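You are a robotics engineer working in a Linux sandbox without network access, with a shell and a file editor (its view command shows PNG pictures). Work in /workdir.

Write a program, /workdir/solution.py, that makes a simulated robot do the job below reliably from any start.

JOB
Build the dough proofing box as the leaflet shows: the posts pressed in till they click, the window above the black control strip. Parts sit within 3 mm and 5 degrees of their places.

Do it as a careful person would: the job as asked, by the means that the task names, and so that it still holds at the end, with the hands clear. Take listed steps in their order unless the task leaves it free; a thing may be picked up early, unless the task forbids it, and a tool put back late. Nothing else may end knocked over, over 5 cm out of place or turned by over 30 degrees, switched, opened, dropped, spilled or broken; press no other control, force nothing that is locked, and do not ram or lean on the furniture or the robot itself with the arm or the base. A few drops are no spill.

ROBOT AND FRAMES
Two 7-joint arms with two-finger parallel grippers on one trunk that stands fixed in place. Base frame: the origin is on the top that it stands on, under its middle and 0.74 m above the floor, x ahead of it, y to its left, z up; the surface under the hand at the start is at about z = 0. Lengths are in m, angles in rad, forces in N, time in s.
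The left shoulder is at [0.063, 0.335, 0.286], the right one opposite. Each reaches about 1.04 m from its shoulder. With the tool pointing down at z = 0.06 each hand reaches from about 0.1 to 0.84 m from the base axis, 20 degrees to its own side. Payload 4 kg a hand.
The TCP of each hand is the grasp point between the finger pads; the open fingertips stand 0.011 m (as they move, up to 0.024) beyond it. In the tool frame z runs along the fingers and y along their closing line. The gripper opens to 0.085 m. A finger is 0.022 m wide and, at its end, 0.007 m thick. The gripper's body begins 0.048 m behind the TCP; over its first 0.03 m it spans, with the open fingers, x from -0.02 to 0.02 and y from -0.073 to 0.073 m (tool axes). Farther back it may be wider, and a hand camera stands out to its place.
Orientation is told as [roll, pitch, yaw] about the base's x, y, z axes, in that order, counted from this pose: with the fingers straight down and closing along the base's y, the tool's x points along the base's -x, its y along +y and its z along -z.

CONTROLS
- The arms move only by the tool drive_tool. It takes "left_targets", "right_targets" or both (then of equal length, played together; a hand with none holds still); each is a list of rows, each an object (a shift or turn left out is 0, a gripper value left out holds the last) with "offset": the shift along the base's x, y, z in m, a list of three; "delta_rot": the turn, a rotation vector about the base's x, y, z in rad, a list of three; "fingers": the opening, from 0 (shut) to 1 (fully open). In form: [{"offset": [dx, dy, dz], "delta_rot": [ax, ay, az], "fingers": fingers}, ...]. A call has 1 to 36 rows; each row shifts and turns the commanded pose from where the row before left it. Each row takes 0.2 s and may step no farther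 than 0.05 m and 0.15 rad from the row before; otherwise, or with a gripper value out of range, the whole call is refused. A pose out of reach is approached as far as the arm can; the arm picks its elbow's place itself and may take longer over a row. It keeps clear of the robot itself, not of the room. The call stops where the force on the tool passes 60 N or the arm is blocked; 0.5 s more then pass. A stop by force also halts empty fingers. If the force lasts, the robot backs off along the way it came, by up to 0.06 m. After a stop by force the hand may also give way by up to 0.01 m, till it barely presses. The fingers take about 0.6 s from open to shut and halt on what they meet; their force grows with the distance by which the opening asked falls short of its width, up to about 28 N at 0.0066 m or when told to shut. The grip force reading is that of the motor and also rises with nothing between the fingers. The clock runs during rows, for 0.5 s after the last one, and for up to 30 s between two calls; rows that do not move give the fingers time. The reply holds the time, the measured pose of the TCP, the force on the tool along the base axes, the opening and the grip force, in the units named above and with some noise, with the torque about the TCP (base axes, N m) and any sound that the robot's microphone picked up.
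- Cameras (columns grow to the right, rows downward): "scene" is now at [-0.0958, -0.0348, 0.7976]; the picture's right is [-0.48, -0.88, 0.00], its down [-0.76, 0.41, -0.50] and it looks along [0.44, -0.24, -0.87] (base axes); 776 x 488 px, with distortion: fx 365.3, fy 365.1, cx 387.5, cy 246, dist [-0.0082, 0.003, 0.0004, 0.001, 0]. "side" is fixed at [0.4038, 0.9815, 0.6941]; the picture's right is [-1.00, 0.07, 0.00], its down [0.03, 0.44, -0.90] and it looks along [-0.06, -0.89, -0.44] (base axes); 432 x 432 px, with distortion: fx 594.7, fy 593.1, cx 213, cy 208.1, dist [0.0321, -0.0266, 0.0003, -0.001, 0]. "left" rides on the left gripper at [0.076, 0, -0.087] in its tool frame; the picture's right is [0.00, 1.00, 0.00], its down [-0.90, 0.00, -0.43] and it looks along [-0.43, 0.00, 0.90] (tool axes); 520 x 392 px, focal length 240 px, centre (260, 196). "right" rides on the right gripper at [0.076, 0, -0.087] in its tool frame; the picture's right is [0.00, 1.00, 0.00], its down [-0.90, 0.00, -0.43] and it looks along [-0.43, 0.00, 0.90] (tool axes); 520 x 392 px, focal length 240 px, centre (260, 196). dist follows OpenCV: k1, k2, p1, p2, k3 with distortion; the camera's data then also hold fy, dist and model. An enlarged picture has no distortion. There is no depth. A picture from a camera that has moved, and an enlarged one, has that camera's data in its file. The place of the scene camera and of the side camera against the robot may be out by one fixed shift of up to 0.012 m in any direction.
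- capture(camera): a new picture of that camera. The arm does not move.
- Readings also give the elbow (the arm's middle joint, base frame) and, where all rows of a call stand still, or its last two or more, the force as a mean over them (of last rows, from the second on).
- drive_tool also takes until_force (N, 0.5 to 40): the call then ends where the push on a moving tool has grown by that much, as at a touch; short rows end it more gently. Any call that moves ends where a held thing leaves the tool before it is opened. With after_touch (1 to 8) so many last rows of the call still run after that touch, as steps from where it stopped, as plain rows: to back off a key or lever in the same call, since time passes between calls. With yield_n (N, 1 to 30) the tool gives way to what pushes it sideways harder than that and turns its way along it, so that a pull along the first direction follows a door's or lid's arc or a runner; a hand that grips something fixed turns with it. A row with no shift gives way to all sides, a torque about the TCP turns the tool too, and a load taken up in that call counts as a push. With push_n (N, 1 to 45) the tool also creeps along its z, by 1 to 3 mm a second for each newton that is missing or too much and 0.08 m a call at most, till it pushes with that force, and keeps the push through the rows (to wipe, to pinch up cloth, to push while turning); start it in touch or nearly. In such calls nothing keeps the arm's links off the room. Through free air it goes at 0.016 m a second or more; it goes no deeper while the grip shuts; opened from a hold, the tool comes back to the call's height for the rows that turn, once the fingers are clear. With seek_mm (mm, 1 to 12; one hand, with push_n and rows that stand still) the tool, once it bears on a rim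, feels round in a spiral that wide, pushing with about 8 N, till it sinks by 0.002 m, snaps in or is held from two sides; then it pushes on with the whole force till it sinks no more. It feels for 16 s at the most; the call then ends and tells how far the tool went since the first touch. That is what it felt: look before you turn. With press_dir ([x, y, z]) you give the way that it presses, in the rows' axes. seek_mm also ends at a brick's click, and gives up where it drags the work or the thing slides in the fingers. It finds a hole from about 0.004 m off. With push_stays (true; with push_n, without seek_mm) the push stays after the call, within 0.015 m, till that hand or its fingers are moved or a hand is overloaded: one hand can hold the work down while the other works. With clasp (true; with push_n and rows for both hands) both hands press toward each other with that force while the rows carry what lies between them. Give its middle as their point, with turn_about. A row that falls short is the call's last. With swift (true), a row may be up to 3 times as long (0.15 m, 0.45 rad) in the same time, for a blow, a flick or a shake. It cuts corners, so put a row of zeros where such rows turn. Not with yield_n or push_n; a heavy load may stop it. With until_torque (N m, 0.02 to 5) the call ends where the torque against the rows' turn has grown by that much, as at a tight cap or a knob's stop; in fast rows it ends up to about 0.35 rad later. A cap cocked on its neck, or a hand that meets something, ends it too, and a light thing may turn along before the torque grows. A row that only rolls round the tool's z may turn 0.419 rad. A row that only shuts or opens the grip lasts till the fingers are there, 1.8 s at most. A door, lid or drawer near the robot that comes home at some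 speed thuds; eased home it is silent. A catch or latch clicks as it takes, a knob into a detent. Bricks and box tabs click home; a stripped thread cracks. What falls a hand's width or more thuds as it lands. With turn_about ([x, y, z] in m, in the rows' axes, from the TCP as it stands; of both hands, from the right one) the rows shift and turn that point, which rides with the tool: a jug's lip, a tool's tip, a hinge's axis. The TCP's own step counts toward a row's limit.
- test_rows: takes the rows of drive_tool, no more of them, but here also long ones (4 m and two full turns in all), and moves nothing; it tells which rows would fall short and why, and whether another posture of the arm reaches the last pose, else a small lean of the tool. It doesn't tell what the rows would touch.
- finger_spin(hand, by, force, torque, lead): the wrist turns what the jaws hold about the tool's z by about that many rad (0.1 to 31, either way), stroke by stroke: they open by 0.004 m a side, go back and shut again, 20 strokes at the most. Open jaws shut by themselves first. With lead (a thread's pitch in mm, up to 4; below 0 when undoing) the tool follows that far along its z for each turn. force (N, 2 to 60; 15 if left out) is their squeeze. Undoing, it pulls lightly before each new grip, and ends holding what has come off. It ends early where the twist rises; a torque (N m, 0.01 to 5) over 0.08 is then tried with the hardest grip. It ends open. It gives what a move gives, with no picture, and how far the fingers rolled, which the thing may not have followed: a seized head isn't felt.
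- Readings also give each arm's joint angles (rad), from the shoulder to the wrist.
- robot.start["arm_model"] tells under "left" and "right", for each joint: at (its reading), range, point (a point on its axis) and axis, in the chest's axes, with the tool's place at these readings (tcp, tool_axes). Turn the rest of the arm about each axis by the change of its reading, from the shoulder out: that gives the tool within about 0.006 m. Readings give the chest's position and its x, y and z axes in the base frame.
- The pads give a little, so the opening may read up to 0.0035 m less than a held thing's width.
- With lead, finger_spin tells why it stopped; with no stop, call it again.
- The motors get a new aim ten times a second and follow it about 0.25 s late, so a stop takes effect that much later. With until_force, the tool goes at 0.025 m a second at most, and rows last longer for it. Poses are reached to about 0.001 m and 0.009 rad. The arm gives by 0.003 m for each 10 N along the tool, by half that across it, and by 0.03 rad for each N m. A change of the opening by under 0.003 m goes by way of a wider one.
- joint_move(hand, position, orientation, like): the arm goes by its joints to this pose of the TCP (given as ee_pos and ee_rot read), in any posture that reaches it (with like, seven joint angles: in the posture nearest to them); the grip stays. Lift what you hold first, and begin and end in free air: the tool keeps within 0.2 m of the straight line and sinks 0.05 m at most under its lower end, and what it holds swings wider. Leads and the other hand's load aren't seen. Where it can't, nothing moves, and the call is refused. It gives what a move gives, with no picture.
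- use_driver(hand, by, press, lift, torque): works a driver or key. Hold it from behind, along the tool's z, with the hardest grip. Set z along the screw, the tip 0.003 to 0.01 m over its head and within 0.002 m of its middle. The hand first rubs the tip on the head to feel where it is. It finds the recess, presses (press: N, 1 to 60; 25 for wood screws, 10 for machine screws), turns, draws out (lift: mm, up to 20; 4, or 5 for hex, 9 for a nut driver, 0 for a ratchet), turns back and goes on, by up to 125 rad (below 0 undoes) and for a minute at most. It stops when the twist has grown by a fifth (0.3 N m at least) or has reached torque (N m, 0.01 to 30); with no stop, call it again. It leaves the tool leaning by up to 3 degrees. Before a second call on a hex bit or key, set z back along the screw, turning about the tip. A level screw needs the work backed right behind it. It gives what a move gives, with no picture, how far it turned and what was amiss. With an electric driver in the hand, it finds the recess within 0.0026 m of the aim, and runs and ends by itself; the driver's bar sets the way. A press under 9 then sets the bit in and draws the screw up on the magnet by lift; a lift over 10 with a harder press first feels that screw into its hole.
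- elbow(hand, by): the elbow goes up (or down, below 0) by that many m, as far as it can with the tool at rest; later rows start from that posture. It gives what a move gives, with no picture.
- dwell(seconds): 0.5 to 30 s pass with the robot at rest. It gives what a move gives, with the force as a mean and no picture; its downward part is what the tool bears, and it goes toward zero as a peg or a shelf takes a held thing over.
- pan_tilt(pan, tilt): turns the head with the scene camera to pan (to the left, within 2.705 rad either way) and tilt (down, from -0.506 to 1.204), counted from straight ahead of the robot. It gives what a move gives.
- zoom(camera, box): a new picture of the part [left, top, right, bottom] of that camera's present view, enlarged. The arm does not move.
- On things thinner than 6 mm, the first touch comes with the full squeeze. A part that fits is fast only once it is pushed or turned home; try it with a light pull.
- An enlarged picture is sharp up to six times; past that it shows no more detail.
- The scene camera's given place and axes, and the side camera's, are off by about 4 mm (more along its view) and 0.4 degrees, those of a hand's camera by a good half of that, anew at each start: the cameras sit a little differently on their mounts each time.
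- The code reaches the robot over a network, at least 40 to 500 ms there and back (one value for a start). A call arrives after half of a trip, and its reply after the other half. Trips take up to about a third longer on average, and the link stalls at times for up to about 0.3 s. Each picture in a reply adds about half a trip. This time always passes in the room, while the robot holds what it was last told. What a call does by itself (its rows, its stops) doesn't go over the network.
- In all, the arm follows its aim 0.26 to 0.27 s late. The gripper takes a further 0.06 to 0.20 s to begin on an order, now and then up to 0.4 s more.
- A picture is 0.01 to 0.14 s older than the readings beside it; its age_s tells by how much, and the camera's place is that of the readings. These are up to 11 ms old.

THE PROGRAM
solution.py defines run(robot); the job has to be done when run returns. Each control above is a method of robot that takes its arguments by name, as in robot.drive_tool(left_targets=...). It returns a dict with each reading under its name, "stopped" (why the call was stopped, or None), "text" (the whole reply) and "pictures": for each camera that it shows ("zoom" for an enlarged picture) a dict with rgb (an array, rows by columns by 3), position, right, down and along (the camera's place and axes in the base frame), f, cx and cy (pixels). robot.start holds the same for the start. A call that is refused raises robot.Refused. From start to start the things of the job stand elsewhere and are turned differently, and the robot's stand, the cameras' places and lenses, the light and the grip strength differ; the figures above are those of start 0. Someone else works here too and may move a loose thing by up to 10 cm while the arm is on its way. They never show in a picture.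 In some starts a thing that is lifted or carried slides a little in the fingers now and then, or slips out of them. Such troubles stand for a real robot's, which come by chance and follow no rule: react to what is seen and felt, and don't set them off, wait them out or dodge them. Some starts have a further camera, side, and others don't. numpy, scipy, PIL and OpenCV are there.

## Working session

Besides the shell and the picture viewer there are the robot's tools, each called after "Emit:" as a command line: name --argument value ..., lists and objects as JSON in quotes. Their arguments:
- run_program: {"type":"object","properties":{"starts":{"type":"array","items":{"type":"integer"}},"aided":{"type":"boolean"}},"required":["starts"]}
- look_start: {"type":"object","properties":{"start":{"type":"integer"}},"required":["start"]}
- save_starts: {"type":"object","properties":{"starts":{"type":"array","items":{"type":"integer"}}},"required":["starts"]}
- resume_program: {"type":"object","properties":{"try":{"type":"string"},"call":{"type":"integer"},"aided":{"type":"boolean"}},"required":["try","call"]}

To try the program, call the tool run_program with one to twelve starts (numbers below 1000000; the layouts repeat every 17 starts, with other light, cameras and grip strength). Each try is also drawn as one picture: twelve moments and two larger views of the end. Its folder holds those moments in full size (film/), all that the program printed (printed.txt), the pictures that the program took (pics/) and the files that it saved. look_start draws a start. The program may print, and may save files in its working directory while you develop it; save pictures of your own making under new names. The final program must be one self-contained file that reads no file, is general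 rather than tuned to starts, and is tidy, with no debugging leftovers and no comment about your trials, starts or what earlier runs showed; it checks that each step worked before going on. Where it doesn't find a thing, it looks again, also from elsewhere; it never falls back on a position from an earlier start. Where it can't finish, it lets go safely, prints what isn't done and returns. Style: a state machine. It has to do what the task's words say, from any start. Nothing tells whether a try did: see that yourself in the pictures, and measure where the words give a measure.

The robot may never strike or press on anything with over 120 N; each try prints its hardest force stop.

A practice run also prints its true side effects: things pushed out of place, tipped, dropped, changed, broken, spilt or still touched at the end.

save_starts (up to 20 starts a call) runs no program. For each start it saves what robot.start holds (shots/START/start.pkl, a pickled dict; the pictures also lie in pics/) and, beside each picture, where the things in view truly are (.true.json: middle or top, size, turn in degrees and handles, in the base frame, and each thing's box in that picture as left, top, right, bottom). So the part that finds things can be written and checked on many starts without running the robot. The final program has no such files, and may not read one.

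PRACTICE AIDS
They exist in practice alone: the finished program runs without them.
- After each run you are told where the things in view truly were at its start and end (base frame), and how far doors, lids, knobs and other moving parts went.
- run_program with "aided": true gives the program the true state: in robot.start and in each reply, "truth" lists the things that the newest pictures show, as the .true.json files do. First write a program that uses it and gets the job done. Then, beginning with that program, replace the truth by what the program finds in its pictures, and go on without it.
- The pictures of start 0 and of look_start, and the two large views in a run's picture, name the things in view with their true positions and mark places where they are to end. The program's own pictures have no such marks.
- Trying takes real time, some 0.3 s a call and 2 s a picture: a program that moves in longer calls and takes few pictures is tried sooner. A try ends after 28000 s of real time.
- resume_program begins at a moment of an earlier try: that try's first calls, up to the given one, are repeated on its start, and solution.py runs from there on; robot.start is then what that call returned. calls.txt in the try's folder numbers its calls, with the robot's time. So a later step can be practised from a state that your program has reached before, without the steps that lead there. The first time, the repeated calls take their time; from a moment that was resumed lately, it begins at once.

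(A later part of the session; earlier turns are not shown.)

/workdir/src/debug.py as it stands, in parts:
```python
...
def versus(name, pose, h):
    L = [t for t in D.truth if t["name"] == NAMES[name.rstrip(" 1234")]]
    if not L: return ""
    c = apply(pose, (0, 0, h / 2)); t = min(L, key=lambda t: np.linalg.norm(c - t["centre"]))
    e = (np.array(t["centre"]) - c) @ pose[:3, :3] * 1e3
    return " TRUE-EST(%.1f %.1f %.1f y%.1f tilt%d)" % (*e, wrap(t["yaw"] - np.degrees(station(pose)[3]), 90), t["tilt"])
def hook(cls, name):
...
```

Emit:
run_program --starts '[160,161,162,163,164,165,166,167,168,169,170,171]' --aided true

```text
start 160: the program ran to its end; ended at 363 s after 175 calls; force stops 0; side effects: none; picture: runs/051_start160/film.png
truly, at the start (base frame, m): proofer base middle [0.241, 0.046, 0.02], turned -27.0 degrees; water pan middle [0.272, -0.383, 0.008], turned 11.0 degrees; slatted rack middle [0.573, -0.339, 0.015], turned 168.0 degrees; proofer lid middle [0.248, -0.224, 0.019], turned 172.0 degrees; clear window panel middle [0.237, 0.337, 0.065], turned -121.0 degrees; short side panel middle [0.273, 0.315, 0.065], turned -121.0 degrees; short side panel middle [0.309, 0.294, 0.065], turned -121.0 degrees; long back panel middle [0.345, 0.272, 0.065], turned -121.0 degrees; corner post middle [0.519, 0.423, 0.076], turned -89.0 degrees; corner post middle [0.52, 0.368, 0.076], turned -89.0 degrees; corner post middle [0.52, 0.313, 0.076], turned -89.0 degrees; corner post middle [0.521, 0.258, 0.076], turned -89.0 degrees; crank knob middle [0.469, 0.5, 0.021], turned 90.0 degrees; leaflet middle [0.585, -0.012, 0.133], turned -82.0 degrees; spindle middle [0.479, 0.595, 0.085], turned -90.0 degrees; post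 stand middle [0.52, 0.341, 0.013], turned -89.0 degrees
truly, at the end (base frame, m): proofer base middle [0.241, 0.046, 0.02], turned -27.0 degrees; water pan middle [0.241, 0.046, 0.042], turned 153.0 degrees; slatted rack middle [0.24, 0.046, 0.049], turned -27.0 degrees; proofer lid middle [0.248, -0.224, 0.019], turned 172.0 degrees; clear window panel middle [0.237, 0.337, 0.065], turned -121.0 degrees; short side panel middle [0.273, 0.315, 0.065], turned -121.0 degrees; short side panel middle [0.309, 0.294, 0.065], turned -121.0 degrees; long back panel middle [0.345, 0.272, 0.065], turned -121.0 degrees; corner post middle [0.519, 0.423, 0.076], turned -89.0 degrees; corner post middle [0.52, 0.368, 0.076], turned -89.0 degrees; corner post middle [0.52, 0.313, 0.076], turned -89.0 degrees; corner post middle [0.521, 0.258, 0.076], turned -89.0 degrees; cone burr middle [0.269, 0.68, 0.012], turned -90.0 degrees; ring burr middle [0.279, 0.59, 0.01], turned -90.0 degrees; feed worm middle [0.279, 0.51, 0.016], turned -90.0 degrees; bearing bush middle [0.359, 0.735, 0.016], turned -90.0 degrees
Trouble: the rack has left the fingers
The proofing box is built.

start 161: the program ran to its end; ended at 573 s after 268 calls; force stops 0; side effects: none; picture: runs/051_start161/film.png
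truly, at the start (base frame, m): proofer base middle [0.222, -0.029, 0.02], turned -8.0 degrees; water pan middle [0.305, -0.566, 0.008], turned -7.0 degrees; slatted rack middle [0.56, -0.342, 0.015], turned 146.0 degrees; proofer lid middle [0.272, -0.334, 0.019], turned -168.0 degrees; clear window panel middle [0.213, 0.288, 0.065], turned -123.0 degrees; short side panel middle [0.248, 0.264, 0.065], turned -123.0 degrees; short side panel middle [0.283, 0.241, 0.065], turned -123.0 degrees; long back panel middle [0.318, 0.218, 0.065], turned -123.0 degrees; corner post middle [0.451, 0.305, 0.076], turned -95.0 degrees; corner post middle [0.446, 0.25, 0.076], turned -95.0 degrees; corner post middle [0.44, 0.195, 0.076], turned -95.0 degrees; corner post middle [0.435, 0.14, 0.076], turned -95.0 degrees; post stand middle [0.443, 0.223, 0.013], turned -95.0 degrees; leaflet middle [0.627, 0.019, 0.133], turned -90.0 degrees; crank knob middle [0.469, 0.45, 0.021], turned 90.0 degrees; spindle middle [0.479, 0.545, 0.085], turned -90.0 degrees
truly, at the end (base frame, m): proofer base middle [0.222, -0.029, 0.02], turned -8.0 degrees; water pan middle [0.221, -0.029, 0.042], turned -7.0 degrees; slatted rack middle [0.221, -0.029, 0.049], turned 172.0 degrees; proofer lid middle [0.272, -0.334, 0.019], turned -168.0 degrees; clear window panel middle [0.213, 0.288, 0.065], turned -123.0 degrees; short side panel middle [0.248, 0.264, 0.065], turned -123.0 degrees; short side panel middle [0.283, 0.241, 0.065], turned -123.0 degrees; long back panel middle [0.318, 0.218, 0.065], turned -123.0 degrees; corner post middle [0.451, 0.305, 0.076], turned -95.0 degrees; corner post middle [0.446, 0.25, 0.076], turned -95.0 degrees; corner post middle [0.44, 0.195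, 0.076], turned -95.0 degrees; corner post middle [0.435, 0.14, 0.076], turned -95.0 degrees; cone burr middle [0.269, 0.63, 0.012], turned -90.0 degrees; grind spacer middle [0.269, 0.705, 0.005], turned -90.0 degrees; ring burr middle [0.279, 0.54, 0.01], turned -90.0 degrees; bearing bush middle [0.359, 0.685, 0.016], turned -90.0 degrees
Trouble: the pan has left the fingers
The proofing box is built.

start 162: the program ran to its end; ended at 500 s after 253 calls; force stops 0; side effects: none; picture: runs/051_start162/film.png
truly, at the start (base frame, m): proofer base middle [0.382, -0.241, 0.02], turned -88.0 degrees; water pan middle [0.411, -0.71, 0.008], turned -6.0 degrees; slatted rack middle [0.491, -0.558, 0.015], turned 2.0 degrees; proofer lid middle [0.219, -0.542, 0.019], turned 1.0 degrees; clear window panel middle [0.245, 0.082, 0.065], turned -89.0 degrees; short side panel middle [0.287, 0.082, 0.065], turned -89.0 degrees; short side panel middle [0.329, 0.083, 0.065], turned -89.0 degrees; long back panel middle [0.371, 0.083, 0.065], turned -89.0 degrees; corner post middle [0.475, 0.186, 0.076], turned -93.0 degrees; corner post middle [0.471, 0.131, 0.076], turned -93.0 degrees; corner post middle [0.468, 0.076, 0.076], turned -93.0 degrees; corner post middle [0.465, 0.021, 0.076], turned -93.0 degrees; leaflet middle [0.631, -0.203, 0.133], turned -90.0 degrees; post stand middle [0.47, 0.103, 0.013], turned -93.0 degrees; panel stand middle [0.308, 0.082, 0.015], turned -89.0 degrees; crank knob middle [0.469, 0.25, 0.021], turned 90.0 degrees
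truly, at the end (base frame, m): proofer base middle [0.382, -0.241, 0.02], turned -88.0 degrees; water pan middle [0.382, -0.241, 0.042], turned 92.0 degrees; slatted rack middle [0.383, -0.24, 0.049], turned 92.0 degrees; proofer lid middle [0.219, -0.542, 0.019], turned 1.0 degrees; clear window panel middle [0.245, 0.082, 0.065], turned -89.0 degrees; short side panel middle [0.287, 0.082, 0.065], turned -89.0 degrees; short side panel middle [0.329, 0.083, 0.065], turned -89.0 degrees; long back panel middle [0.371, 0.083, 0.065], turned -89.0 degrees; corner post middle [0.475, 0.186, 0.076], turned -93.0 degrees; corner post middle [0.471, 0.131, 0.076], turned -93.0 degrees; corner post middle [0.468, 0.076, 0.076], turned -93.0 degrees; corner post middle [0.465, 0.021, 0.076], turned -93.0 degrees; mill foot middle [0.349, 0.68, 0.075], turned -90.0 degrees; grind spacer middle [0.269, 0.505, 0.005], turned -90.0 degrees; cone burr middle [0.269, 0.43, 0.012], turned -90.0 degrees; bearing bush middle [0.359, 0.485, 0.016], turned -90.0 degrees
The proofing box is built.

start 163: the program ran to its end; ended at 419 s after 214 calls; force stops 0; side effects: none; picture: runs/051_start163/film.png
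truly, at the start (base frame, m): proofer base middle [0.341, -0.348, 0.02], turned 16.0 degrees; water pan middle [0.336, -0.829, 0.008], turned 162.0 degrees; slatted rack middle [0.567, -0.703, 0.015], turned -1.0 degrees; proofer lid middle [0.163, -0.643, 0.019], turned 158.0 degrees; clear window panel middle [0.179, -0.062, 0.065], turned -103.0 degrees; short side panel middle [0.219, -0.071, 0.065], turned -103.0 degrees; short side panel middle [0.26, -0.08, 0.065], turned -103.0 degrees; long back panel middle [0.301, -0.09, 0.065], turned -103.0 degrees; corner post middle [0.412, 0.029, 0.076], turned -74.0 degrees; corner post middle [0.427, -0.024, 0.076], turned -74.0 degrees; corner post middle [0.442, -0.077, 0.076], turned -74.0 degrees; corner post middle [0.457, -0.13, 0.076], turned -74.0 degrees; post stand middle [0.434, -0.051, 0.013], turned -74.0 degrees; leaflet middle [0.612, -0.215, 0.133], turned -89.0 degrees; panel stand middle [0.24, -0.076, 0.015], turned -103.0 degrees; crank knob middle [0.469, 0.15, 0.021], turned 90.0 degrees
truly, at the end (base frame, m): proofer base middle [0.341, -0.348, 0.02], turned 16.0 degrees; water pan middle [0.341, -0.348, 0.042], turned -165.0 degrees; slatted rack middle [0.341, -0.348, 0.049], turned 15.0 degrees; proofer lid middle [0.163, -0.643, 0.019], turned 158.0 degrees; clear window panel middle [0.179, -0.062, 0.065], turned -103.0 degrees; short side panel middle [0.219, -0.071, 0.065], turned -103.0 degrees; short side panel middle [0.26, -0.08, 0.065], turned -103.0 degrees; long back panel middle [0.301, -0.09, 0.065], turned -103.0 degrees; corner post middle [0.412, 0.029, 0.076], turned -74.0 degrees; corner post middle [0.427, -0.024, 0.076], turned -74.0 degrees; corner post middle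 [0.442, -0.077, 0.076], turned -74.0 degrees; corner post middle [0.457, -0.13, 0.076], turned -74.0 degrees; mill foot middle [0.349, 0.58, 0.075], turned -90.0 degrees
Trouble: the rack has left the fingers
The proofing box is built.

start 164: the program ran to its end; ended at 444 s after 200 calls; force stops 0; side effects: none; picture: runs/051_start164/film.png
truly, at the start (base frame, m): proofer base middle [0.277, -0.245, 0.02], turned -152.0 degrees; water pan middle [0.264, -0.709, 0.008], turned 34.0 degrees; slatted rack middle [0.571, -0.626, 0.015], turned -111.0 degrees; proofer lid middle [0.217, -0.505, 0.019], turned -178.0 degrees; clear window panel middle [0.258, 0.096, 0.065], turned -121.0 degrees; short side panel middle [0.294, 0.075, 0.065], turned -121.0 degrees; short side panel middle [0.33, 0.053, 0.065], turned -121.0 degrees; long back panel middle [0.366, 0.032, 0.065], turned -121.0 degrees; corner post middle [0.484, 0.106, 0.076], turned -86.0 degrees; corner post middle [0.488, 0.051, 0.076], turned -86.0 degrees; corner post middle [0.492, -0.004, 0.076], turned -86.0 degrees; corner post middle [0.496, -0.059, 0.076], turned -86.0 degrees; panel stand middle [0.312, 0.064, 0.015], turned -121.0 degrees; post stand middle [0.49, 0.024, 0.013], turned -86.0 degrees; leaflet middle [0.653, -0.219, 0.133], turned -90.0 degrees; crank knob middle [0.469, 0.25, 0.021], turned 90.0 degrees
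truly, at the end (base frame, m): proofer base middle [0.277, -0.245, 0.02], turned -152.0 degrees; water pan middle [0.277, -0.244, 0.042], turned -152.0 degrees; slatted rack middle [0.277, -0.244, 0.049], turned 28.0 degrees; proofer lid middle [0.217, -0.505, 0.019], turned -178.0 degrees; clear window panel middle [0.258, 0.096, 0.065], turned -121.0 degrees; short side panel middle [0.294, 0.075, 0.065], turned -121.0 degrees; short side panel middle [0.33, 0.053, 0.065], turned -121.0 degrees; long back panel middle [0.366, 0.032, 0.065], turned -121.0 degrees; corner post middle [0.484, 0.106, 0.076], turned -86.0 degrees; corner post middle [0.488, 0.051, 0.076], turned -86.0 degrees; corner post middle [0.492, -0.004, 0.076], turned -86.0 degrees; corner post middle [0.496, -0.059, 0.076], turned -86.0 degrees; mill foot middle [0.349, 0.68, 0.075], turned -90.0 degrees; grind spacer middle [0.269, 0.505, 0.005], turned -90.0 degrees; cone burr middle [0.269, 0.43, 0.012], turned -90.0 degrees; bearing bush middle [0.359, 0.485, 0.016], turned -90.0 degrees
The proofing box is built.

start 165: the program ran to its end; ended at 1104 s after 707 calls; force stops 0; side effects: none; picture: runs/051_start165/film.png
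truly, at the start (base frame, m): proofer base middle [0.231, -0.518, 0.02], turned 141.0 degrees; water pan middle [0.312, -1.044, 0.008], turned -88.0 degrees; slatted rack middle [0.557, -0.856, 0.015], turned -78.0 degrees; proofer lid middle [0.24, -0.823, 0.019], turned -161.0 degrees; clear window panel middle [0.21, -0.216, 0.065], turned -107.0 degrees; short side panel middle [0.25, -0.228, 0.065], turned -107.0 degrees; short side panel middle [0.29, -0.241, 0.065], turned -107.0 degrees; long back panel middle [0.331, -0.253, 0.065], turned -107.0 degrees; corner post middle [0.46, -0.198, 0.076], turned -89.0 degrees; corner post middle [0.461, -0.253, 0.076], turned -89.0 degrees; corner post middle [0.462, -0.308, 0.076], turned -89.0 degrees; corner post middle [0.463, -0.363, 0.076], turned -89.0 degrees; spindle middle [0.479, 0.045, 0.085], turned -90.0 degrees; crank knob middle [0.469, -0.05, 0.021], turned 90.0 degrees; spindle stand middle [0.479, 0.045, 0.013], turned 90.0 degrees; spindle cap middle [0.369, -0.03, 0.009], turned 90.0 degrees
truly, at the end (base frame, m): proofer base middle [0.231, -0.518, 0.02], turned 141.0 degrees; water pan middle [0.376, -0.662, 0.008], turned -37.0 degrees; slatted rack middle [0.557, -0.856, 0.015], turned -78.0 degrees; proofer lid middle [0.24, -0.823, 0.019], turned -161.0 degrees; clear window panel middle [0.21, -0.216, 0.065], turned -107.0 degrees; short side panel middle [0.25, -0.228, 0.065], turned -107.0 degrees; short side panel middle [0.29, -0.241, 0.065], turned -107.0 degrees; long back panel middle [0.331, -0.253, 0.065], turned -107.0 degrees; corner post middle [0.46, -0.198, 0.076], turned -89.0 degrees; corner post middle [0.461, -0.253, 0.076], turned -89.0 degrees; corner post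 middle [0.462, -0.308, 0.076], turned -89.0 degrees; corner post middle [0.463, -0.363, 0.076], turned -89.0 degrees; spindle middle [0.479, 0.045, 0.085], turned -90.0 degrees; spindle stand middle [0.479, 0.045, 0.013], turned 90.0 degrees; crank middle [0.455, 0.176, 0.011], turned -82.0 degrees; thumb nut middle [0.369, 0.11, 0.009], turned 90.0 degrees
Trouble: the pan has left the fingers
Trouble: can't find the pan
                   ~^^^^^^^^^^^^^^^^^^^^
  File "solution.py", line 2647, in _
    if D.n - getattr(D, "first", 0) > globals().get("LIMIT", 1300): raise SystemExit("call limit")
                                                                    ^^^^^^^^^^^^^^^^^^^^^^^^^^^^^^
SystemExit: call limit

start 166: the program ran to its end; ended at 586 s after 276 calls; force stops 0; side effects: none; picture: runs/051_start166/film.png
truly, at the start (base frame, m): proofer base middle [0.41, -0.054, 0.02], turned 176.0 degrees; water pan middle [0.18, -0.542, 0.008], turned 115.0 degrees; slatted rack middle [0.567, -0.409, 0.015], turned -92.0 degrees; proofer lid middle [0.287, -0.32, 0.019], turned -164.0 degrees; clear window panel middle [0.192, 0.223, 0.065], turned -96.0 degrees; short side panel middle [0.234, 0.219, 0.065], turned -96.0 degrees; short side panel middle [0.275, 0.215, 0.065], turned -96.0 degrees; long back panel middle [0.317, 0.21, 0.065], turned -96.0 degrees; corner post middle [0.438, 0.324, 0.076], turned -95.0 degrees; corner post middle [0.433, 0.27, 0.076], turned -95.0 degrees; corner post middle [0.428, 0.215, 0.076], turned -95.0 degrees; corner post middle [0.423, 0.16, 0.076], turned -95.0 degrees; post stand middle [0.431, 0.242, 0.013], turned -95.0 degrees; leaflet middle [0.647, -0.059, 0.133], turned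 -90.0 degrees; panel stand middle [0.255, 0.217, 0.015], turned -96.0 degrees; crank knob middle [0.469, 0.45, 0.021], turned 90.0 degrees
truly, at the end (base frame, m): proofer base middle [0.41, -0.054, 0.02], turned 176.0 degrees; water pan middle [0.411, -0.055, 0.042], turned 176.0 degrees; slatted rack middle [0.411, -0.054, 0.049], turned -4.0 degrees; proofer lid middle [0.287, -0.32, 0.019], turned -164.0 degrees; clear window panel middle [0.192, 0.223, 0.065], turned -96.0 degrees; short side panel middle [0.234, 0.219, 0.065], turned -96.0 degrees; short side panel middle [0.275, 0.215, 0.065], turned -96.0 degrees; long back panel middle [0.317, 0.21, 0.065], turned -96.0 degrees; corner post middle [0.438, 0.324, 0.076], turned -95.0 degrees; corner post middle [0.433, 0.27, 0.076], turned -95.0 degrees; corner post middle [0.428, 0.215, 0.076], turned -95.0 degrees; corner post middle [0.423, 0.16, 0.076], turned -95.0 degrees; cone burr middle [0.269, 0.63, 0.012], turned -90.0 degrees; grind spacer middle [0.269, 0.705, 0.005], turned -90.0 degrees; ring burr middle [0.279, 0.54, 0.01], turned -90.0 degrees; bearing bush middle [0.359, 0.685, 0.016], turned -90.0 degrees
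Trouble: the pan has left the fingers
The proofing box is built.

start 167: the program ran to its end; ended at 387 s after 213 calls; force stops 0; side effects: none; picture: runs/051_start167/film.png
truly, at the start (base frame, m): proofer base middle [0.235, 0.097, 0.02], turned 123.0 degrees; water pan middle [0.349, -0.356, 0.008], turned -12.0 degrees; slatted rack middle [0.457, -0.229, 0.015], turned 9.0 degrees; proofer lid middle [0.117, -0.166, 0.019], turned 174.0 degrees; clear window panel middle [0.209, 0.404, 0.065], turned -80.0 degrees; short side panel middle [0.25, 0.411, 0.065], turned -80.0 degrees; short side panel middle [0.291, 0.418, 0.065], turned -80.0 degrees; long back panel middle [0.333, 0.426, 0.065], turned -80.0 degrees; corner post middle [0.443, 0.52, 0.076], turned -100.0 degrees; corner post middle [0.433, 0.466, 0.076], turned -100.0 degrees; corner post middle [0.424, 0.412, 0.076], turned -100.0 degrees; corner post middle [0.414, 0.358, 0.076], turned -100.0 degrees; leaflet middle [0.57, 0.077, 0.133], turned -99.0 degrees; spindle middle [0.429, 0.695, 0.085], turned -90.0 degrees; crank knob middle [0.419, 0.6, 0.021], turned 90.0 degrees; spindle cap middle [0.319, 0.62, 0.009], turned 90.0 degrees
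truly, at the end (base frame, m): proofer base middle [0.235, 0.097, 0.02], turned 123.0 degrees; water pan middle [0.235, 0.097, 0.042], turned 123.0 degrees; slatted rack middle [0.234, 0.096, 0.049], turned 123.0 degrees; proofer lid middle [0.117, -0.166, 0.019], turned 174.0 degrees; clear window panel middle [0.209, 0.404, 0.065], turned -80.0 degrees; short side panel middle [0.25, 0.411, 0.065], turned -80.0 degrees; short side panel middle [0.291, 0.418, 0.065], turned -80.0 degrees; long back panel middle [0.333, 0.426, 0.065], turned -80.0 degrees; corner post middle [0.443, 0.52, 0.076], turned -100.0 degrees; corner post middle [0.433, 0.466, 0.076], turned -100.0 degrees; corner post middle [0.424, 0.412, 0.076], turned -100.0 degrees; corner post middle [0.414, 0.358, 0.076], turned -100.0 degrees; feed worm middle [0.229, 0.61, 0.016], turned -90.0 degrees; ring burr middle [0.229, 0.69, 0.01], turned -90.0 degrees; cone burr middle [0.219, 0.78, 0.012], turned -90.0 degrees; thumb nut middle [0.319, 0.69, 0.009], turned 90.0 degrees
Trouble: the pan has left the fingers
The proofing box is built.

start 168: the program ran to its end; ended at 273 s after 130 calls; force stops 0; side effects: none; picture: runs/051_start168/film.png
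truly, at the start (base frame, m): proofer base middle [0.347, -0.11, 0.02], turned -72.0 degrees; water pan middle [0.322, -0.561, 0.008], turned 47.0 degrees; slatted rack middle [0.584, -0.502, 0.015], turned 5.0 degrees; proofer lid middle [0.26, -0.392, 0.019], turned -4.0 degrees; clear window panel middle [0.269, 0.129, 0.065], turned -59.0 degrees; short side panel middle [0.304, 0.151, 0.065], turned -59.0 degrees; short side panel middle [0.34, 0.173, 0.065], turned -59.0 degrees; long back panel middle [0.376, 0.194, 0.065], turned -59.0 degrees; corner post middle [0.496, 0.251, 0.076], turned -97.0 degrees; corner post middle [0.49, 0.196, 0.076], turned -97.0 degrees; corner post middle [0.483, 0.142, 0.076], turned -97.0 degrees; corner post middle [0.477, 0.087, 0.076], turned -97.0 degrees; post stand middle [0.486, 0.169, 0.013], turned -97.0 degrees; panel stand middle [0.322, 0.162, 0.015], turned -59.0 degrees; leaflet middle [0.638, -0.18, 0.133], turned -87.0 degrees; crank knob middle [0.469, 0.35, 0.021], turned 90.0 degrees
truly, at the end (base frame, m): proofer base middle [0.347, -0.11, 0.02], turned -72.0 degrees; water pan middle [0.347, -0.11, 0.042], turned -72.0 degrees; slatted rack middle [0.348, -0.11, 0.049], turned 108.0 degrees; proofer lid middle [0.26, -0.392, 0.019], turned -4.0 degrees; clear window panel middle [0.269, 0.129, 0.065], turned -59.0 degrees; short side panel middle [0.304, 0.151, 0.065], turned -59.0 degrees; short side panel middle [0.34, 0.173, 0.065], turned -59.0 degrees; long back panel middle [0.376, 0.194, 0.065], turned -59.0 degrees; corner post middle [0.496, 0.251, 0.076], turned -97.0 degrees; corner post middle [0.49, 0.196, 0.076], turned -97.0 degrees; corner post middle [0.483, 0.142, 0.076],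 turned -97.0 degrees; corner post middle [0.477, 0.087, 0.076], turned -97.0 degrees; grind spacer middle [0.269, 0.605, 0.005], turned -90.0 degrees; cone burr middle [0.269, 0.53, 0.012], turned -90.0 degrees; bearing bush middle [0.359, 0.585, 0.016], turned -90.0 degrees; ring burr middle [0.279, 0.44, 0.01], turned -90.0 degrees
The proofing box is built.

start 169: the program ran to its end; ended at 306 s after 177 calls; force stops 0; side effects: none; picture: runs/051_start169/film.png
truly, at the start (base frame, m): proofer base middle [0.292, -0.201, 0.02], turned 106.0 degrees; water pan middle [0.462, -0.436, 0.008], turned -138.0 degrees; slatted rack middle [0.502, -0.622, 0.015], turned -124.0 degrees; proofer lid middle [0.231, -0.515, 0.019], turned 150.0 degrees; clear window panel middle [0.169, 0.063, 0.065], turned -88.0 degrees; short side panel middle [0.211, 0.064, 0.065], turned -88.0 degrees; short side panel middle [0.253, 0.066, 0.065], turned -88.0 degrees; long back panel middle [0.295, 0.067, 0.065], turned -88.0 degrees; corner post middle [0.42, 0.162, 0.076], turned -83.0 degrees; corner post middle [0.426, 0.108, 0.076], turned -83.0 degrees; corner post middle [0.432, 0.053, 0.076], turned -83.0 degrees; corner post middle [0.439, -0.002, 0.076], turned -83.0 degrees; leaflet middle [0.635, -0.143, 0.133], turned -95.0 degrees; post stand middle [0.429, 0.08, 0.013], turned -83.0 degrees; crank knob middle [0.469, 0.25, 0.021], turned 90.0 degrees; spindle middle [0.479, 0.345, 0.085], turned -90.0 degrees
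truly, at the end (base frame, m): proofer base middle [0.292, -0.201, 0.02], turned 106.0 degrees; water pan middle [0.292, -0.201, 0.042], turned -74.0 degrees; slatted rack middle [0.292, -0.2, 0.049], turned 106.0 degrees; proofer lid middle [0.231, -0.515, 0.019], turned 150.0 degrees; clear window panel middle [0.169, 0.063, 0.065], turned -88.0 degrees; short side panel middle [0.211, 0.064, 0.065], turned -88.0 degrees; short side panel middle [0.253, 0.066, 0.065], turned -88.0 degrees; long back panel middle [0.295, 0.067, 0.065], turned -88.0 degrees; corner post middle [0.42, 0.162, 0.076], turned -83.0 degrees; corner post middle [0.426, 0.108, 0.076], turned -83.0 degrees; corner post middle [0.432, 0.053, 0.076], turned -83.0 degrees; corner post middle [0.439, -0.002, 0.076], turned -83.0 degrees; mill foot middle [0.349, 0.68, 0.075], turned -90.0 degrees; grind spacer middle [0.269, 0.505, 0.005], turned -90.0 degrees; cone burr middle [0.269, 0.43, 0.012], turned -90.0 degrees; bearing bush middle [0.359, 0.485, 0.016], turned -90.0 degrees
Trouble: the rack has left the fingers
The proofing box is built.

start 170: the program ran to its end; ended at 769 s after 378 calls; force stops 0; side effects: none; picture: runs/051_start170/film.png
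truly, at the start (base frame, m): proofer base middle [0.264, -0.251, 0.02], turned 158.0 degrees; water pan middle [0.336, -0.731, 0.008], turned -141.0 degrees; slatted rack middle [0.5, -0.672, 0.015], turned 120.0 degrees; proofer lid middle [0.206, -0.542, 0.019], turned 170.0 degrees; clear window panel middle [0.209, 0.02, 0.065], turned -108.0 degrees; short side panel middle [0.249, 0.007, 0.065], turned -108.0 degrees; short side panel middle [0.289, -0.007, 0.065], turned -108.0 degrees; long back panel middle [0.329, -0.02, 0.065], turned -108.0 degrees; corner post middle [0.461, 0.189, 0.076], turned -103.0 degrees; corner post middle [0.448, 0.135, 0.076], turned -103.0 degrees; corner post middle [0.436, 0.082, 0.076], turned -103.0 degrees; corner post middle [0.423, 0.028, 0.076], turned -103.0 degrees; panel stand middle [0.269, 0.0, 0.015], turned -108.0 degrees; post stand middle [0.442, 0.108, 0.013], turned -103.0 degrees; leaflet middle [0.607, -0.252, 0.133], turned -95.0 degrees
truly, at the end (base frame, m): proofer base middle [0.264, -0.251, 0.02], turned 158.0 degrees; water pan middle [0.264, -0.252, 0.042], turned 158.0 degrees; slatted rack middle [0.263, -0.252, 0.049], turned 158.0 degrees; proofer lid middle [0.206, -0.542, 0.019], turned 170.0 degrees; clear window panel middle [0.209, 0.02, 0.065], turned -108.0 degrees; short side panel middle [0.249, 0.007, 0.065], turned -108.0 degrees; short side panel middle [0.289, -0.007, 0.065], turned -108.0 degrees; long back panel middle [0.329, -0.02, 0.065], turned -108.0 degrees; corner post middle [0.461, 0.189, 0.076], turned -103.0 degrees; corner post middle [0.448, 0.135, 0.076], turned -103.0 degrees; corner post middle [0.436, 0.082, 0.076], turned -103.0 degrees; corner post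 middle [0.423, 0.028, 0.076], turned -103.0 degrees; mill foot middle [0.349, 0.68, 0.075], turned -90.0 degrees; grind spacer middle [0.269, 0.505, 0.005], turned -90.0 degrees; cone burr middle [0.269, 0.43, 0.012], turned -90.0 degrees; bearing bush middle [0.359, 0.485, 0.016], turned -90.0 degrees
Trouble: the pan has left the fingers
Trouble: the rack has left the fingers
Trouble: the rack has left the fingers
The proofing box is built.

start 171: the program ran to its end; ended at 435 s after 233 calls; force stops 0; side effects: none; picture: runs/051_start171/film.png
truly, at the start (base frame, m): proofer base middle [0.314, -0.047, 0.02], turned 127.0 degrees; water pan middle [0.312, -0.541, 0.008], turned -102.0 degrees; slatted rack middle [0.553, -0.348, 0.015], turned -136.0 degrees; proofer lid middle [0.27, -0.321, 0.019], turned 7.0 degrees; clear window panel middle [0.205, 0.246, 0.065], turned -90.0 degrees; short side panel middle [0.247, 0.246, 0.065], turned -90.0 degrees; short side panel middle [0.289, 0.245, 0.065], turned -90.0 degrees; long back panel middle [0.331, 0.245, 0.065], turned -90.0 degrees; corner post middle [0.428, 0.319, 0.076], turned -75.0 degrees; corner post middle [0.442, 0.266, 0.076], turned -75.0 degrees; corner post middle [0.457, 0.213, 0.076], turned -75.0 degrees; corner post middle [0.471, 0.16, 0.076], turned -75.0 degrees; post stand middle [0.449, 0.24, 0.013], turned -75.0 degrees; crank knob middle [0.469, 0.45, 0.021], turned 90.0 degrees; spindle middle [0.479, 0.545, 0.085], turned -90.0 degrees; panel stand middle [0.268, 0.246, 0.015], turned -90.0 degrees
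truly, at the end (base frame, m): proofer base middle [0.314, -0.047, 0.02], turned 127.0 degrees; water pan middle [0.315, -0.047, 0.042], turned -53.0 degrees; slatted rack middle [0.315, -0.046, 0.049], turned 127.0 degrees; proofer lid middle [0.27, -0.321, 0.019], turned 7.0 degrees; clear window panel middle [0.205, 0.246, 0.065], turned -90.0 degrees; short side panel middle [0.247, 0.246, 0.065], turned -90.0 degrees; short side panel middle [0.289, 0.245, 0.065], turned -90.0 degrees; long back panel middle [0.331, 0.245, 0.065], turned -90.0 degrees; corner post middle [0.428, 0.319, 0.076], turned -75.0 degrees; corner post middle [0.442, 0.266, 0.076], turned -75.0 degrees; corner post middle [0.457, 0.213, 0.076], turned -75.0 degrees; corner post middle [0.471, 0.16, 0.076], turned -75.0 degrees; cone burr middle [0.269, 0.63, 0.012], turned -90.0 degrees; ring burr middle [0.279, 0.54, 0.01], turned -90.0 degrees; bearing bush middle [0.359, 0.685, 0.016], turned -90.0 degrees; thumb nut middle [0.369, 0.61, 0.009], turned 90.0 degrees
Trouble: the rack has left the fingers
The proofing box is built.
```

```bash
cd /workdir; grep -H "^    tamp\|placed " runs/051*/log.txt | sed 's/runs.051_start//; s/.log.txt: *//; s/TRUE-EST//; s/fit .*//' | tr '\n' '|' | sed 's/|\([0-9]*\)tamp/\n\1 tamp/g'; echo; grep -v "find base\|measure base" runs/051_start165/log.txt | awk '/INJECT/{f=1} f' | cut -c1-250 | head -50
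```

```text
160tamp False 3.1 pan|160placed pan  (-0.5 0.7 0.0 y-0.2 tilt0) |160placed rack  (1.1 0.0 0.0 y-0.1 tilt0) 
161 tamp False 2.5 pan|161placed pan  (1.4 0.5 0.0 y1.1 tilt0) |161placed rack  (0.6 -3.8 3.0 y0.9 tilt3) |161placed rack  (0.7 -0.7 0.0 y-0.1 tilt0) 
162 tamp False 4.7 pan|162placed pan  (0.9 -5.1 3.0 y0.2 tilt5) 
162 tamp False 2.6 pan|162placed pan  (-1.1 -0.6 0.0 y0.2 tilt0) |162placed rack  (-0.6 4.9 3.0 y0.2 tilt3) |162placed rack  (0.9 -0.9 0.0 y0.2 tilt0) 
163 tamp False 2.3 pan|163placed pan  (-0.8 -0.5 0.0 y-0.6 tilt0) |163placed rack  (0.9 0.5 0.0 y-0.6 tilt0) 
164 tamp False 5.9 pan|164placed pan  (3.3 -1.6 3.0 y0.2 tilt3) 
164 tamp False 2.3 pan|164placed pan  (-1.0 -1.6 0.0 y0.1 tilt0) |164placed rack  (0.7 0.6 0.0 y0.2 tilt0) 
166 tamp False 2.2 pan|166placed pan  (-0.0 -1.6 0.0 y0.1 tilt0) 
166 tamp False 2.3 pan|166placed pan  (-0.2 1.3 0.0 y-0.0 tilt0) |166placed rack  (1.1 0.8 0.0 y0.1 tilt0) 
167 tamp False 2.2 pan|167placed pan  (0.1 0.2 0.0 y0.4 tilt0) |167placed rack  (0.4 -1.6 0.0 y0.4 tilt0) 
168 tamp False 2.3 pan|168placed pan  (0.0 -0.4 0.0 y0.1 tilt0) |168placed rack  (-0.2 -1.3 0.0 y0.1 tilt0) 
169 tamp False 2.4 pan|169placed pan  (-0.6 0.1 0.0 y0.1 tilt0) |169placed rack  (-1.6 0.2 0.0 y0.1 tilt0) 
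170 tamp False 5.8 pan|170placed pan  (0.8 -3.7 3.0 y0.0 tilt5) 
170 tamp False 2.4 pan|170placed pan  (-1.1 0.6 0.0 y0.1 tilt0) |170placed rack  (-0.8 -1.7 0.0 y0.1 tilt0) 
171 tamp False 5.2 pan|171placed pan  (3.0 -1.6 3.0 y-0.8 tilt3) 
171 tamp False 2.4 pan|171placed pan  (0.4 -0.0 0.0 y0.3 tilt0) |171placed rack  (0.1 -0.4 0.0 y0.3 tilt0) |
INJECT pan 20 of 27
      #62 r (0.2436 -0.5397 0.1229 y-32.2 p17.5) F [0.6, -0.7, -0.5] T [-0.02, 0.03, 0.02] op 0.0001  [('left_mean force', [0.04, -0.17, 0.13]), ('right_mean force', [0.14, -0.01, 0.08])]
Trouble: the pan has left the fingers
#62 t=130 real=224 LOST pan
#63 t=132 real=226 LOCATE pan
    #78 spot (0.3738 -0.6609 0.0065 y142.3 p2.9) TRUE-EST(-2.4 -0.4 1.4 y0.7 tilt180)
    #93 confirm False 0.42/190 (0.3750 -0.6620 0.0059 y143.1 p0.7 r-3) tilt 3  TRUE-EST(-0.8 -0.7 2.0 y-0.1 tilt180) 
    #108 spot (0.2315 -0.5235 0.0397 y141.8 p-3.7 r-2) TRUE-EST(-200.9 20.4 -17.8 y1.2 tilt180) (0.3743 -0.6622 0.0078 y-36.1 p1.7) TRUE-EST(1.2 1.2 0.2 y-0.9 tilt180)
    #123 confirm False 0.44/199 (0.2314 -0.5240 0.0387 y141.2 p-1.3 r-14) tilt 14  TRUE-EST(-199.7 23.3 -21.3 y1.8 tilt180) 
    #138 confirm False 0.47/211 (0.3753 -0.6622 0.0060 y-37.2 p0.3 r4) tilt 4  TRUE-EST(0.4 0.7 1.9 y0.2 tilt180) 
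    #153 spot (0.3026 -0.5646 0.0599 y52.0 p0.5 r-54) TRUE-EST(-30.9 -27.5 -125.9 y1.0 tilt180) (0.3779 -0.6606 0.0085 y-37.1 p-0.5) TRUE-EST(-0.7 -2.3 -0.5 y0.1 tilt180)
    #168 confirm False 0.43/192 (0.3014 -0.5627 0.0536 y53.0 p2.2 r-52) tilt 52  TRUE-EST(-30.9 -37.3 -123.1 y0.0 tilt180) 
    #184 confirm False 0.47/210 (0.3752 -0.6622 0.0061 y-37.2 p0.2 r4) tilt 4  TRUE-EST(0.5 0.7 1.9 y0.2 tilt180) 
    #199 spot (0.2888 -0.4322 0.0439 y-36.8 p-1.4 r60) TRUE-EST(208.4 -98.6 92.7 y-0.2 tilt180)
    #215 confirm False 0.18/53 (0.2887 -0.4291 0.0475 y-36.4 p-2.6 r60) tilt 60  TRUE-EST(209.6 -107.2 89.3 y-0.6 tilt180) 
    #230 spot (0.3480 -0.6986 0.0328 y-36.9 p-0.1 r-59) TRUE-EST(0.4 44.8 27.1 y-0.1 tilt180) (0.3776 -0.6668 0.0075 y-34.4 p3.6 r5) TRUE-EST(-4.0 3.0 0.0 y-2.6 tilt180)
    #245 confirm False 0.38/171 (0.3477 -0.6976 0.0329 y-36.9 p0.4 r-58) tilt 58  TRUE-EST(1.3 45.1 25.5 y-0.1 tilt180) 
    #260 confirm False 0.46/207 (0.3752 -0.6622 0.0063 y-37.3 p0.6 r3) tilt 3  TRUE-EST(0.5 0.7 1.6 y0.3 tilt180) 
    #277 spot (0.5762 -0.3778 0.1135 y-90.1 p5.1 r-69) TRUE-EST(300.3 13.5 -204.0 y-36.9 tilt180) (0.5723 -0.4413 0.1115 y-92.3 p2.3 r-69) TRUE-EST(235.6 26.2 -204.5 y-34.7 tilt180) (0.5743 -0.4106 0.1121 y-94.3 p0.1 r-69) TRUE-EST(265.9 33.9 -203.8 
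    #292 confirm False 0.38/170 (0.5778 -0.3769 0.1123 y-91.1 p4.9 r-71) tilt 72  TRUE-EST(303.9 22.6 -200.0 y-35.9 tilt180) 
    #307 confirm True 0.60/272 (0.5737 -0.4426 0.1118 y-93.9 p0.3 r-73) tilt 73  TRUE-EST(233.3 45.0 -203.8 y-33.1 tilt180) 
#307 t=489 real=737 CHOOSE pan
    plan Drag right cost 13.32 start(0.5612 -0.4426 0.1413 y0.0 p-22.9) [-0.125 -0.125  0.   ]
#307 t=489 real=741 DRAG pan
      #309 r (0.5611 -0.4428 0.1163 y-0.1 p-23.1) F [0.1, 0.8, 0.2] T [0.0, 0.01, -0.02] op 0.0  
#310 t=506 real=757 LOCATE pan
    #327 spot (0.6073 -0.4874 0.1827 y-92.4 p1.7 r-55) TRUE-EST(191.4 11.7 -278.9 y-34.6 tilt180) (0.6099 -0.4553 0.1801 y-93.5 p0.5 r-58) TRUE-EST(222.5 26.0 -277.2 y-33.5 tilt180)
    #342 confirm False 0.42/187 (0.6075 -0.4880 0.1836 y-91.8 p3.7 r-55) tilt 56  TRUE-EST(196.6 11.3 -275.5 y-35.2 tilt180) 
    #357 confirm False 0.33/147 (0.6092 -0.4548 0.1791 y-91.4 p3.5 r-56) tilt 56  TRUE-EST(227.6 7.3 -273.3 y-35.6 tilt180) 
    #372 spot (0.3071 -0.5839 0.0558 y52.4 p0.6 r-54) TRUE-EST(-19.0 -21.1 -111.0 y0.6 tilt180)
    #387 confirm False 0.36/163 (0.3058 -0.5838 0.0558 y51.4 p-0.3 r-55) tilt 55  TRUE-EST(-17.8 -20.3 -112.2 y1.6 tilt180) 
    #403 spot (0.3374 -0.4522 0.0465 y-124.2 p60.9 r3) TRUE-EST(111.8 152.1 106.6 y-2.8 tilt180) (0.5713 -0.3560 0.1307 y-7.5 p69.2 r-4) TRUE-EST(71.0 -316.9 -203.3 y-29.5 tilt180) (0.6078 -0.2933 0.1269 y-158.8 p63.3 r-25) TRUE-EST(206.1 202.8 346.6
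    #418 confirm False 0.25/99 (0.3333 -0.4556 0.0453 y-124.7 p65.8 r3) tilt 66  TRUE-EST(98.2 155.2 110.0 y-2.3 tilt180) 
    #434 confirm False 0.24/108 (0.5696 -0.3559 0.1293 y-4.3 p66.5) tilt 66  TRUE-EST(46.1 -316.6 -208.6 y-32.7 tilt180) 
    #451 confirm False 0.32/143 (0.6068 -0.2930 0.1229 y-160.4 p63.1 r-24) tilt 67  TRUE-EST(201.8 218.3 338.0 y33.4 tilt180) 
    #467 spot (0.2253 -0.5182 0.0397 y141.1 p1.6) TRUE-EST(-206.6 18.2 -37.0 y1.9 tilt180)
    #482 confirm False 0.45/204 (0.2247 -0.5188 0.0392 y141.6 p0.7 r-14) tilt 14  TRUE-EST(-207.2 25.5 -28.3 y1.4 tilt180) 
    #497 spot (0.2886 -0.4305 0.0445 y142.2 p0.5 r-63) TRUE-EST(-211.3 92.5 96.9 y0.8 tilt180) (0.2358 -0.4991 0.0501 y-36.7 p-3.0 r-6) TRUE-EST(207.1 -41.8 -57.5 y-0.3 tilt180)
    #513 confirm False 0.20/60 (0.2889 -0.4287 0.0464 y141.0 p-0.7 r-60) tilt 60  TRUE-EST(-214.0 95.0 92.9 y2.0 tilt180) 
    #528 confirm False 0.17/77 (0.2372 -0.5010 0.0462 y-37.7 p-6.4 r-2) tilt 7  TRUE-EST(202.7 -40.5 -62.6 y0.7 tilt180) 
    #544 spot (0.3834 -0.6606 0.0317 y-38.2 p-0.7 r-57) TRUE-EST(-5.3 16.9 -17.5 y1.2 tilt180)
    #559 confirm False 0.23/105 (0.3829 -0.6609 0.0323 y-37.5 p-1.0 r-57) tilt 57  TRUE-EST(-5.2 17.4 -17.5 y0.5 tilt180) 
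    #575 spot (0.5823 0.2154 0.0503 y-178.5 p53.5) TRUE-EST(179.5 873.1 140.0 y-38.5 tilt180) (0.5596 0.2178 0.0293 y89.0 p1.0 r-62) TRUE-EST(-883.9 105.9 125.0 y-36.0 tilt180)
    #594 confirm False 0.41/184 (0.5824 0.2135 0.0515 y-179.2 p53.4) tilt 53  TRUE-EST(172.3 873.2 136.9 y-37.8 tilt180) 
    #610 confirm False 0.24/90 (0.5615 0.2171 0.0321 y91.0 p3.4 r-65) tilt 65  TRUE-EST(-879.3 133.7 129.1 y-38.0 tilt180) 
    #627 spot (0.3463 -0.7014 0.0277 y-37.1 p0.1 r-47) TRUE-EST(-0.0 47.9 22.9 y0.1 tilt180)
    #643 confirm False 0.29/132 (0.3450 -0.7013 0.0264 y-36.8 p0.4 r-42) tilt 42  TRUE-EST(1.3 49.4 19.9 y-0.2 tilt180) 
    #660 spot (0.3374 0.2503 0.0348 y-0.5 p-0.6 r-61) TRUE-EST(41.8 -421.7 -809.2 y-36.5 tilt180) (0.4365 0.1733 0.0192 y-81.1 p0.3 r-39) TRUE-EST(816.2 -141.9 -123.4 y44.1 tilt180) (0.4371 0.1503 0.0287 y-79.1 p3.4 r-70) TRUE-EST(792.7 -78.0 -172.0 
    #676 confirm False 0.37/166 (0.3394 0.2514 0.0355 y2.3 p2.9 r-62) tilt 62  TRUE-EST(24.4 -408.0 -818.1 y-39.3 tilt180) 
    #692 confirm False 0.27/123 (0.4357 0.1745 0.0182 y-81.6 p0.0 r-41) tilt 41  TRUE-EST(818.9 -130.1 -125.8 y44.6 tilt180) 
```

```bash
cd /workdir; ls src; grep -n "PAN_FLOOR" src/*.py; grep -n "def confirm" -A40 src/*.py | head -80; cat build.sh
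```

```text
1_geometry.py
2_vision.py
3_things.py
4_arm.py
5_world.py
6_planner.py
7_builder.py
debug.py
src/3_things.py:11:PAN_SIZE, PAN_ROUNDING, PAN_FLOOR = (0.095, 0.056, 0.016), 0.009, 0.0015
src/7_builder.py:412:        body = block(pose, (*kind.size[:2], PAN_FLOOR) if kind is PAN else kind.size)
src/debug.py:136:        if name == "tamp": print("    tamp", self.home, "%.1f" % (1e3 * room_left(self.world.part_boxes([self.part]) if self.part.kind is not PAN else [block(self.world.pose(self.part), (0.1, 0.06, PAN_FLOOR))], hand_balls(0), self.arm.pose)), self.part.name)
src/5_world.py:295:    def confirm(self, part, views, pose):
src/5_world.py-296-        """Fits a part in enlarged views, and notes its pose if they bear it out."""
src/5_world.py-297-        kind = part.kind
src/5_world.py-298-        if kind is POST:
src/5_world.py-299-            pose = self.fit_loose(part, views, pose, (0.004, 0.002)).pose
src/5_world.py-300-            ends = [groove_contrast(views, end) for end in (pose, pose @ kind.upended)]
src/5_world.py-301-            if min(ends) >= 0.25 * max(ends):
src/5_world.py-302-                return False
src/5_world.py-303-            pose = pose if ends[0] > ends[1] else pose @ kind.upended
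src/5_world.py-304-        result = self.fit_loose(part, views, pose, (0.004, 0.002, 0.001))
src/5_world.py-305-        good = result.support > 0.6 and result.count > 100
src/5_world.py-306-        if good:
src/5_world.py-307-            self.set_loose(part, result.pose)
src/5_world.py-308-        return good
src/5_world.py-309-
src/5_world.py-310-    def set_loose(self, part, pose):
src/5_world.py-311-        """Notes that a part lies by itself in this pose."""
src/5_world.py-312-        flat = part.kind.laid_flat(pose)
src/5_world.py-313-        shift, turn = gap(pose @ part.kind.centre, flat @ part.kind.centre)
src/5_world.py-314-        level = shift < 0.0025 and turn < 0.05
src/5_world.py-315-        self.where[part.name] = flat if level else pose
src/5_world.py-316-        part.holder, part.offset, part.astray = part.name, np.eye(4), part.kind.slender or not level
src/5_world.py-317-
src/5_world.py-318-    def note_slot(self, part):
src/5_world.py-319-        """Notes it if a loose post or panel has fallen back into a slot of its stand, where it is taken as at first."""
src/5_world.py-320-        kind = part.kind
src/5_world.py-321-        stand, slots, free = (("post stand", grid(POST_SLOTS, 0, SLOT_FLOOR), 0.005) if kind is POST else
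src/5_world.py-322-                              ("panel stand", grid(0, PANEL_SLOTS, SLOT_FLOOR), 0.04))
src/5_world.py-323-        for pose, slot in itertools.product(inverse(self.where[stand]) @ self.pose(part) @ kind.flips, slots):
src/5_world.py-324-            miss = pose[:3, 3] - slot
src/5_world.py-325-            if kind.slender and tilt(pose) < 0.15 and np.less(np.abs(miss), (free, 0.005, 0.004)).all():
src/5_world.py-326-                del self.where[part.name]
src/5_world.py-327-                part.holder, part.offset, part.astray = stand, frame(*slot) @ frame(miss[0] * (kind in PANELS)), False
src/5_world.py-328-
src/5_world.py-329-    def free_seats(self, part):
src/5_world.py-330-        """The poses in the base's frame in which the part may end."""
src/5_world.py-331-        taken = [other.offset for other in self.on("base") if other.kind is part.kind and other is not part]
src/5_world.py-332-        return np.array([seat @ frame(yaw=turn) for seat in part.seats for turn in part.kind.turns
src/5_world.py-333-                         if all(gap(seat, other)[0] > 0.02 for other in taken)])
src/5_world.py-334-
src/5_world.py-335-    def lies_home(self, part, view):
#!/bin/bash
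# build.sh [clean | extra.py [state.pk ...]]
cd /workdir; cat src/[1-9]_*.py > solution.py
if [ "$1" != clean ]; then cat src/debug.py >> solution.py
  for a in "$@"; do case $a in *.py) cat $a >> solution.py;; *.pk) echo "RESUME = globals().get('RESUME', []) + ['$(base64 -w0 $a)']" >> solution.py;; esac; done
fi
python3 -c "import solution" && wc -l solution.py
```

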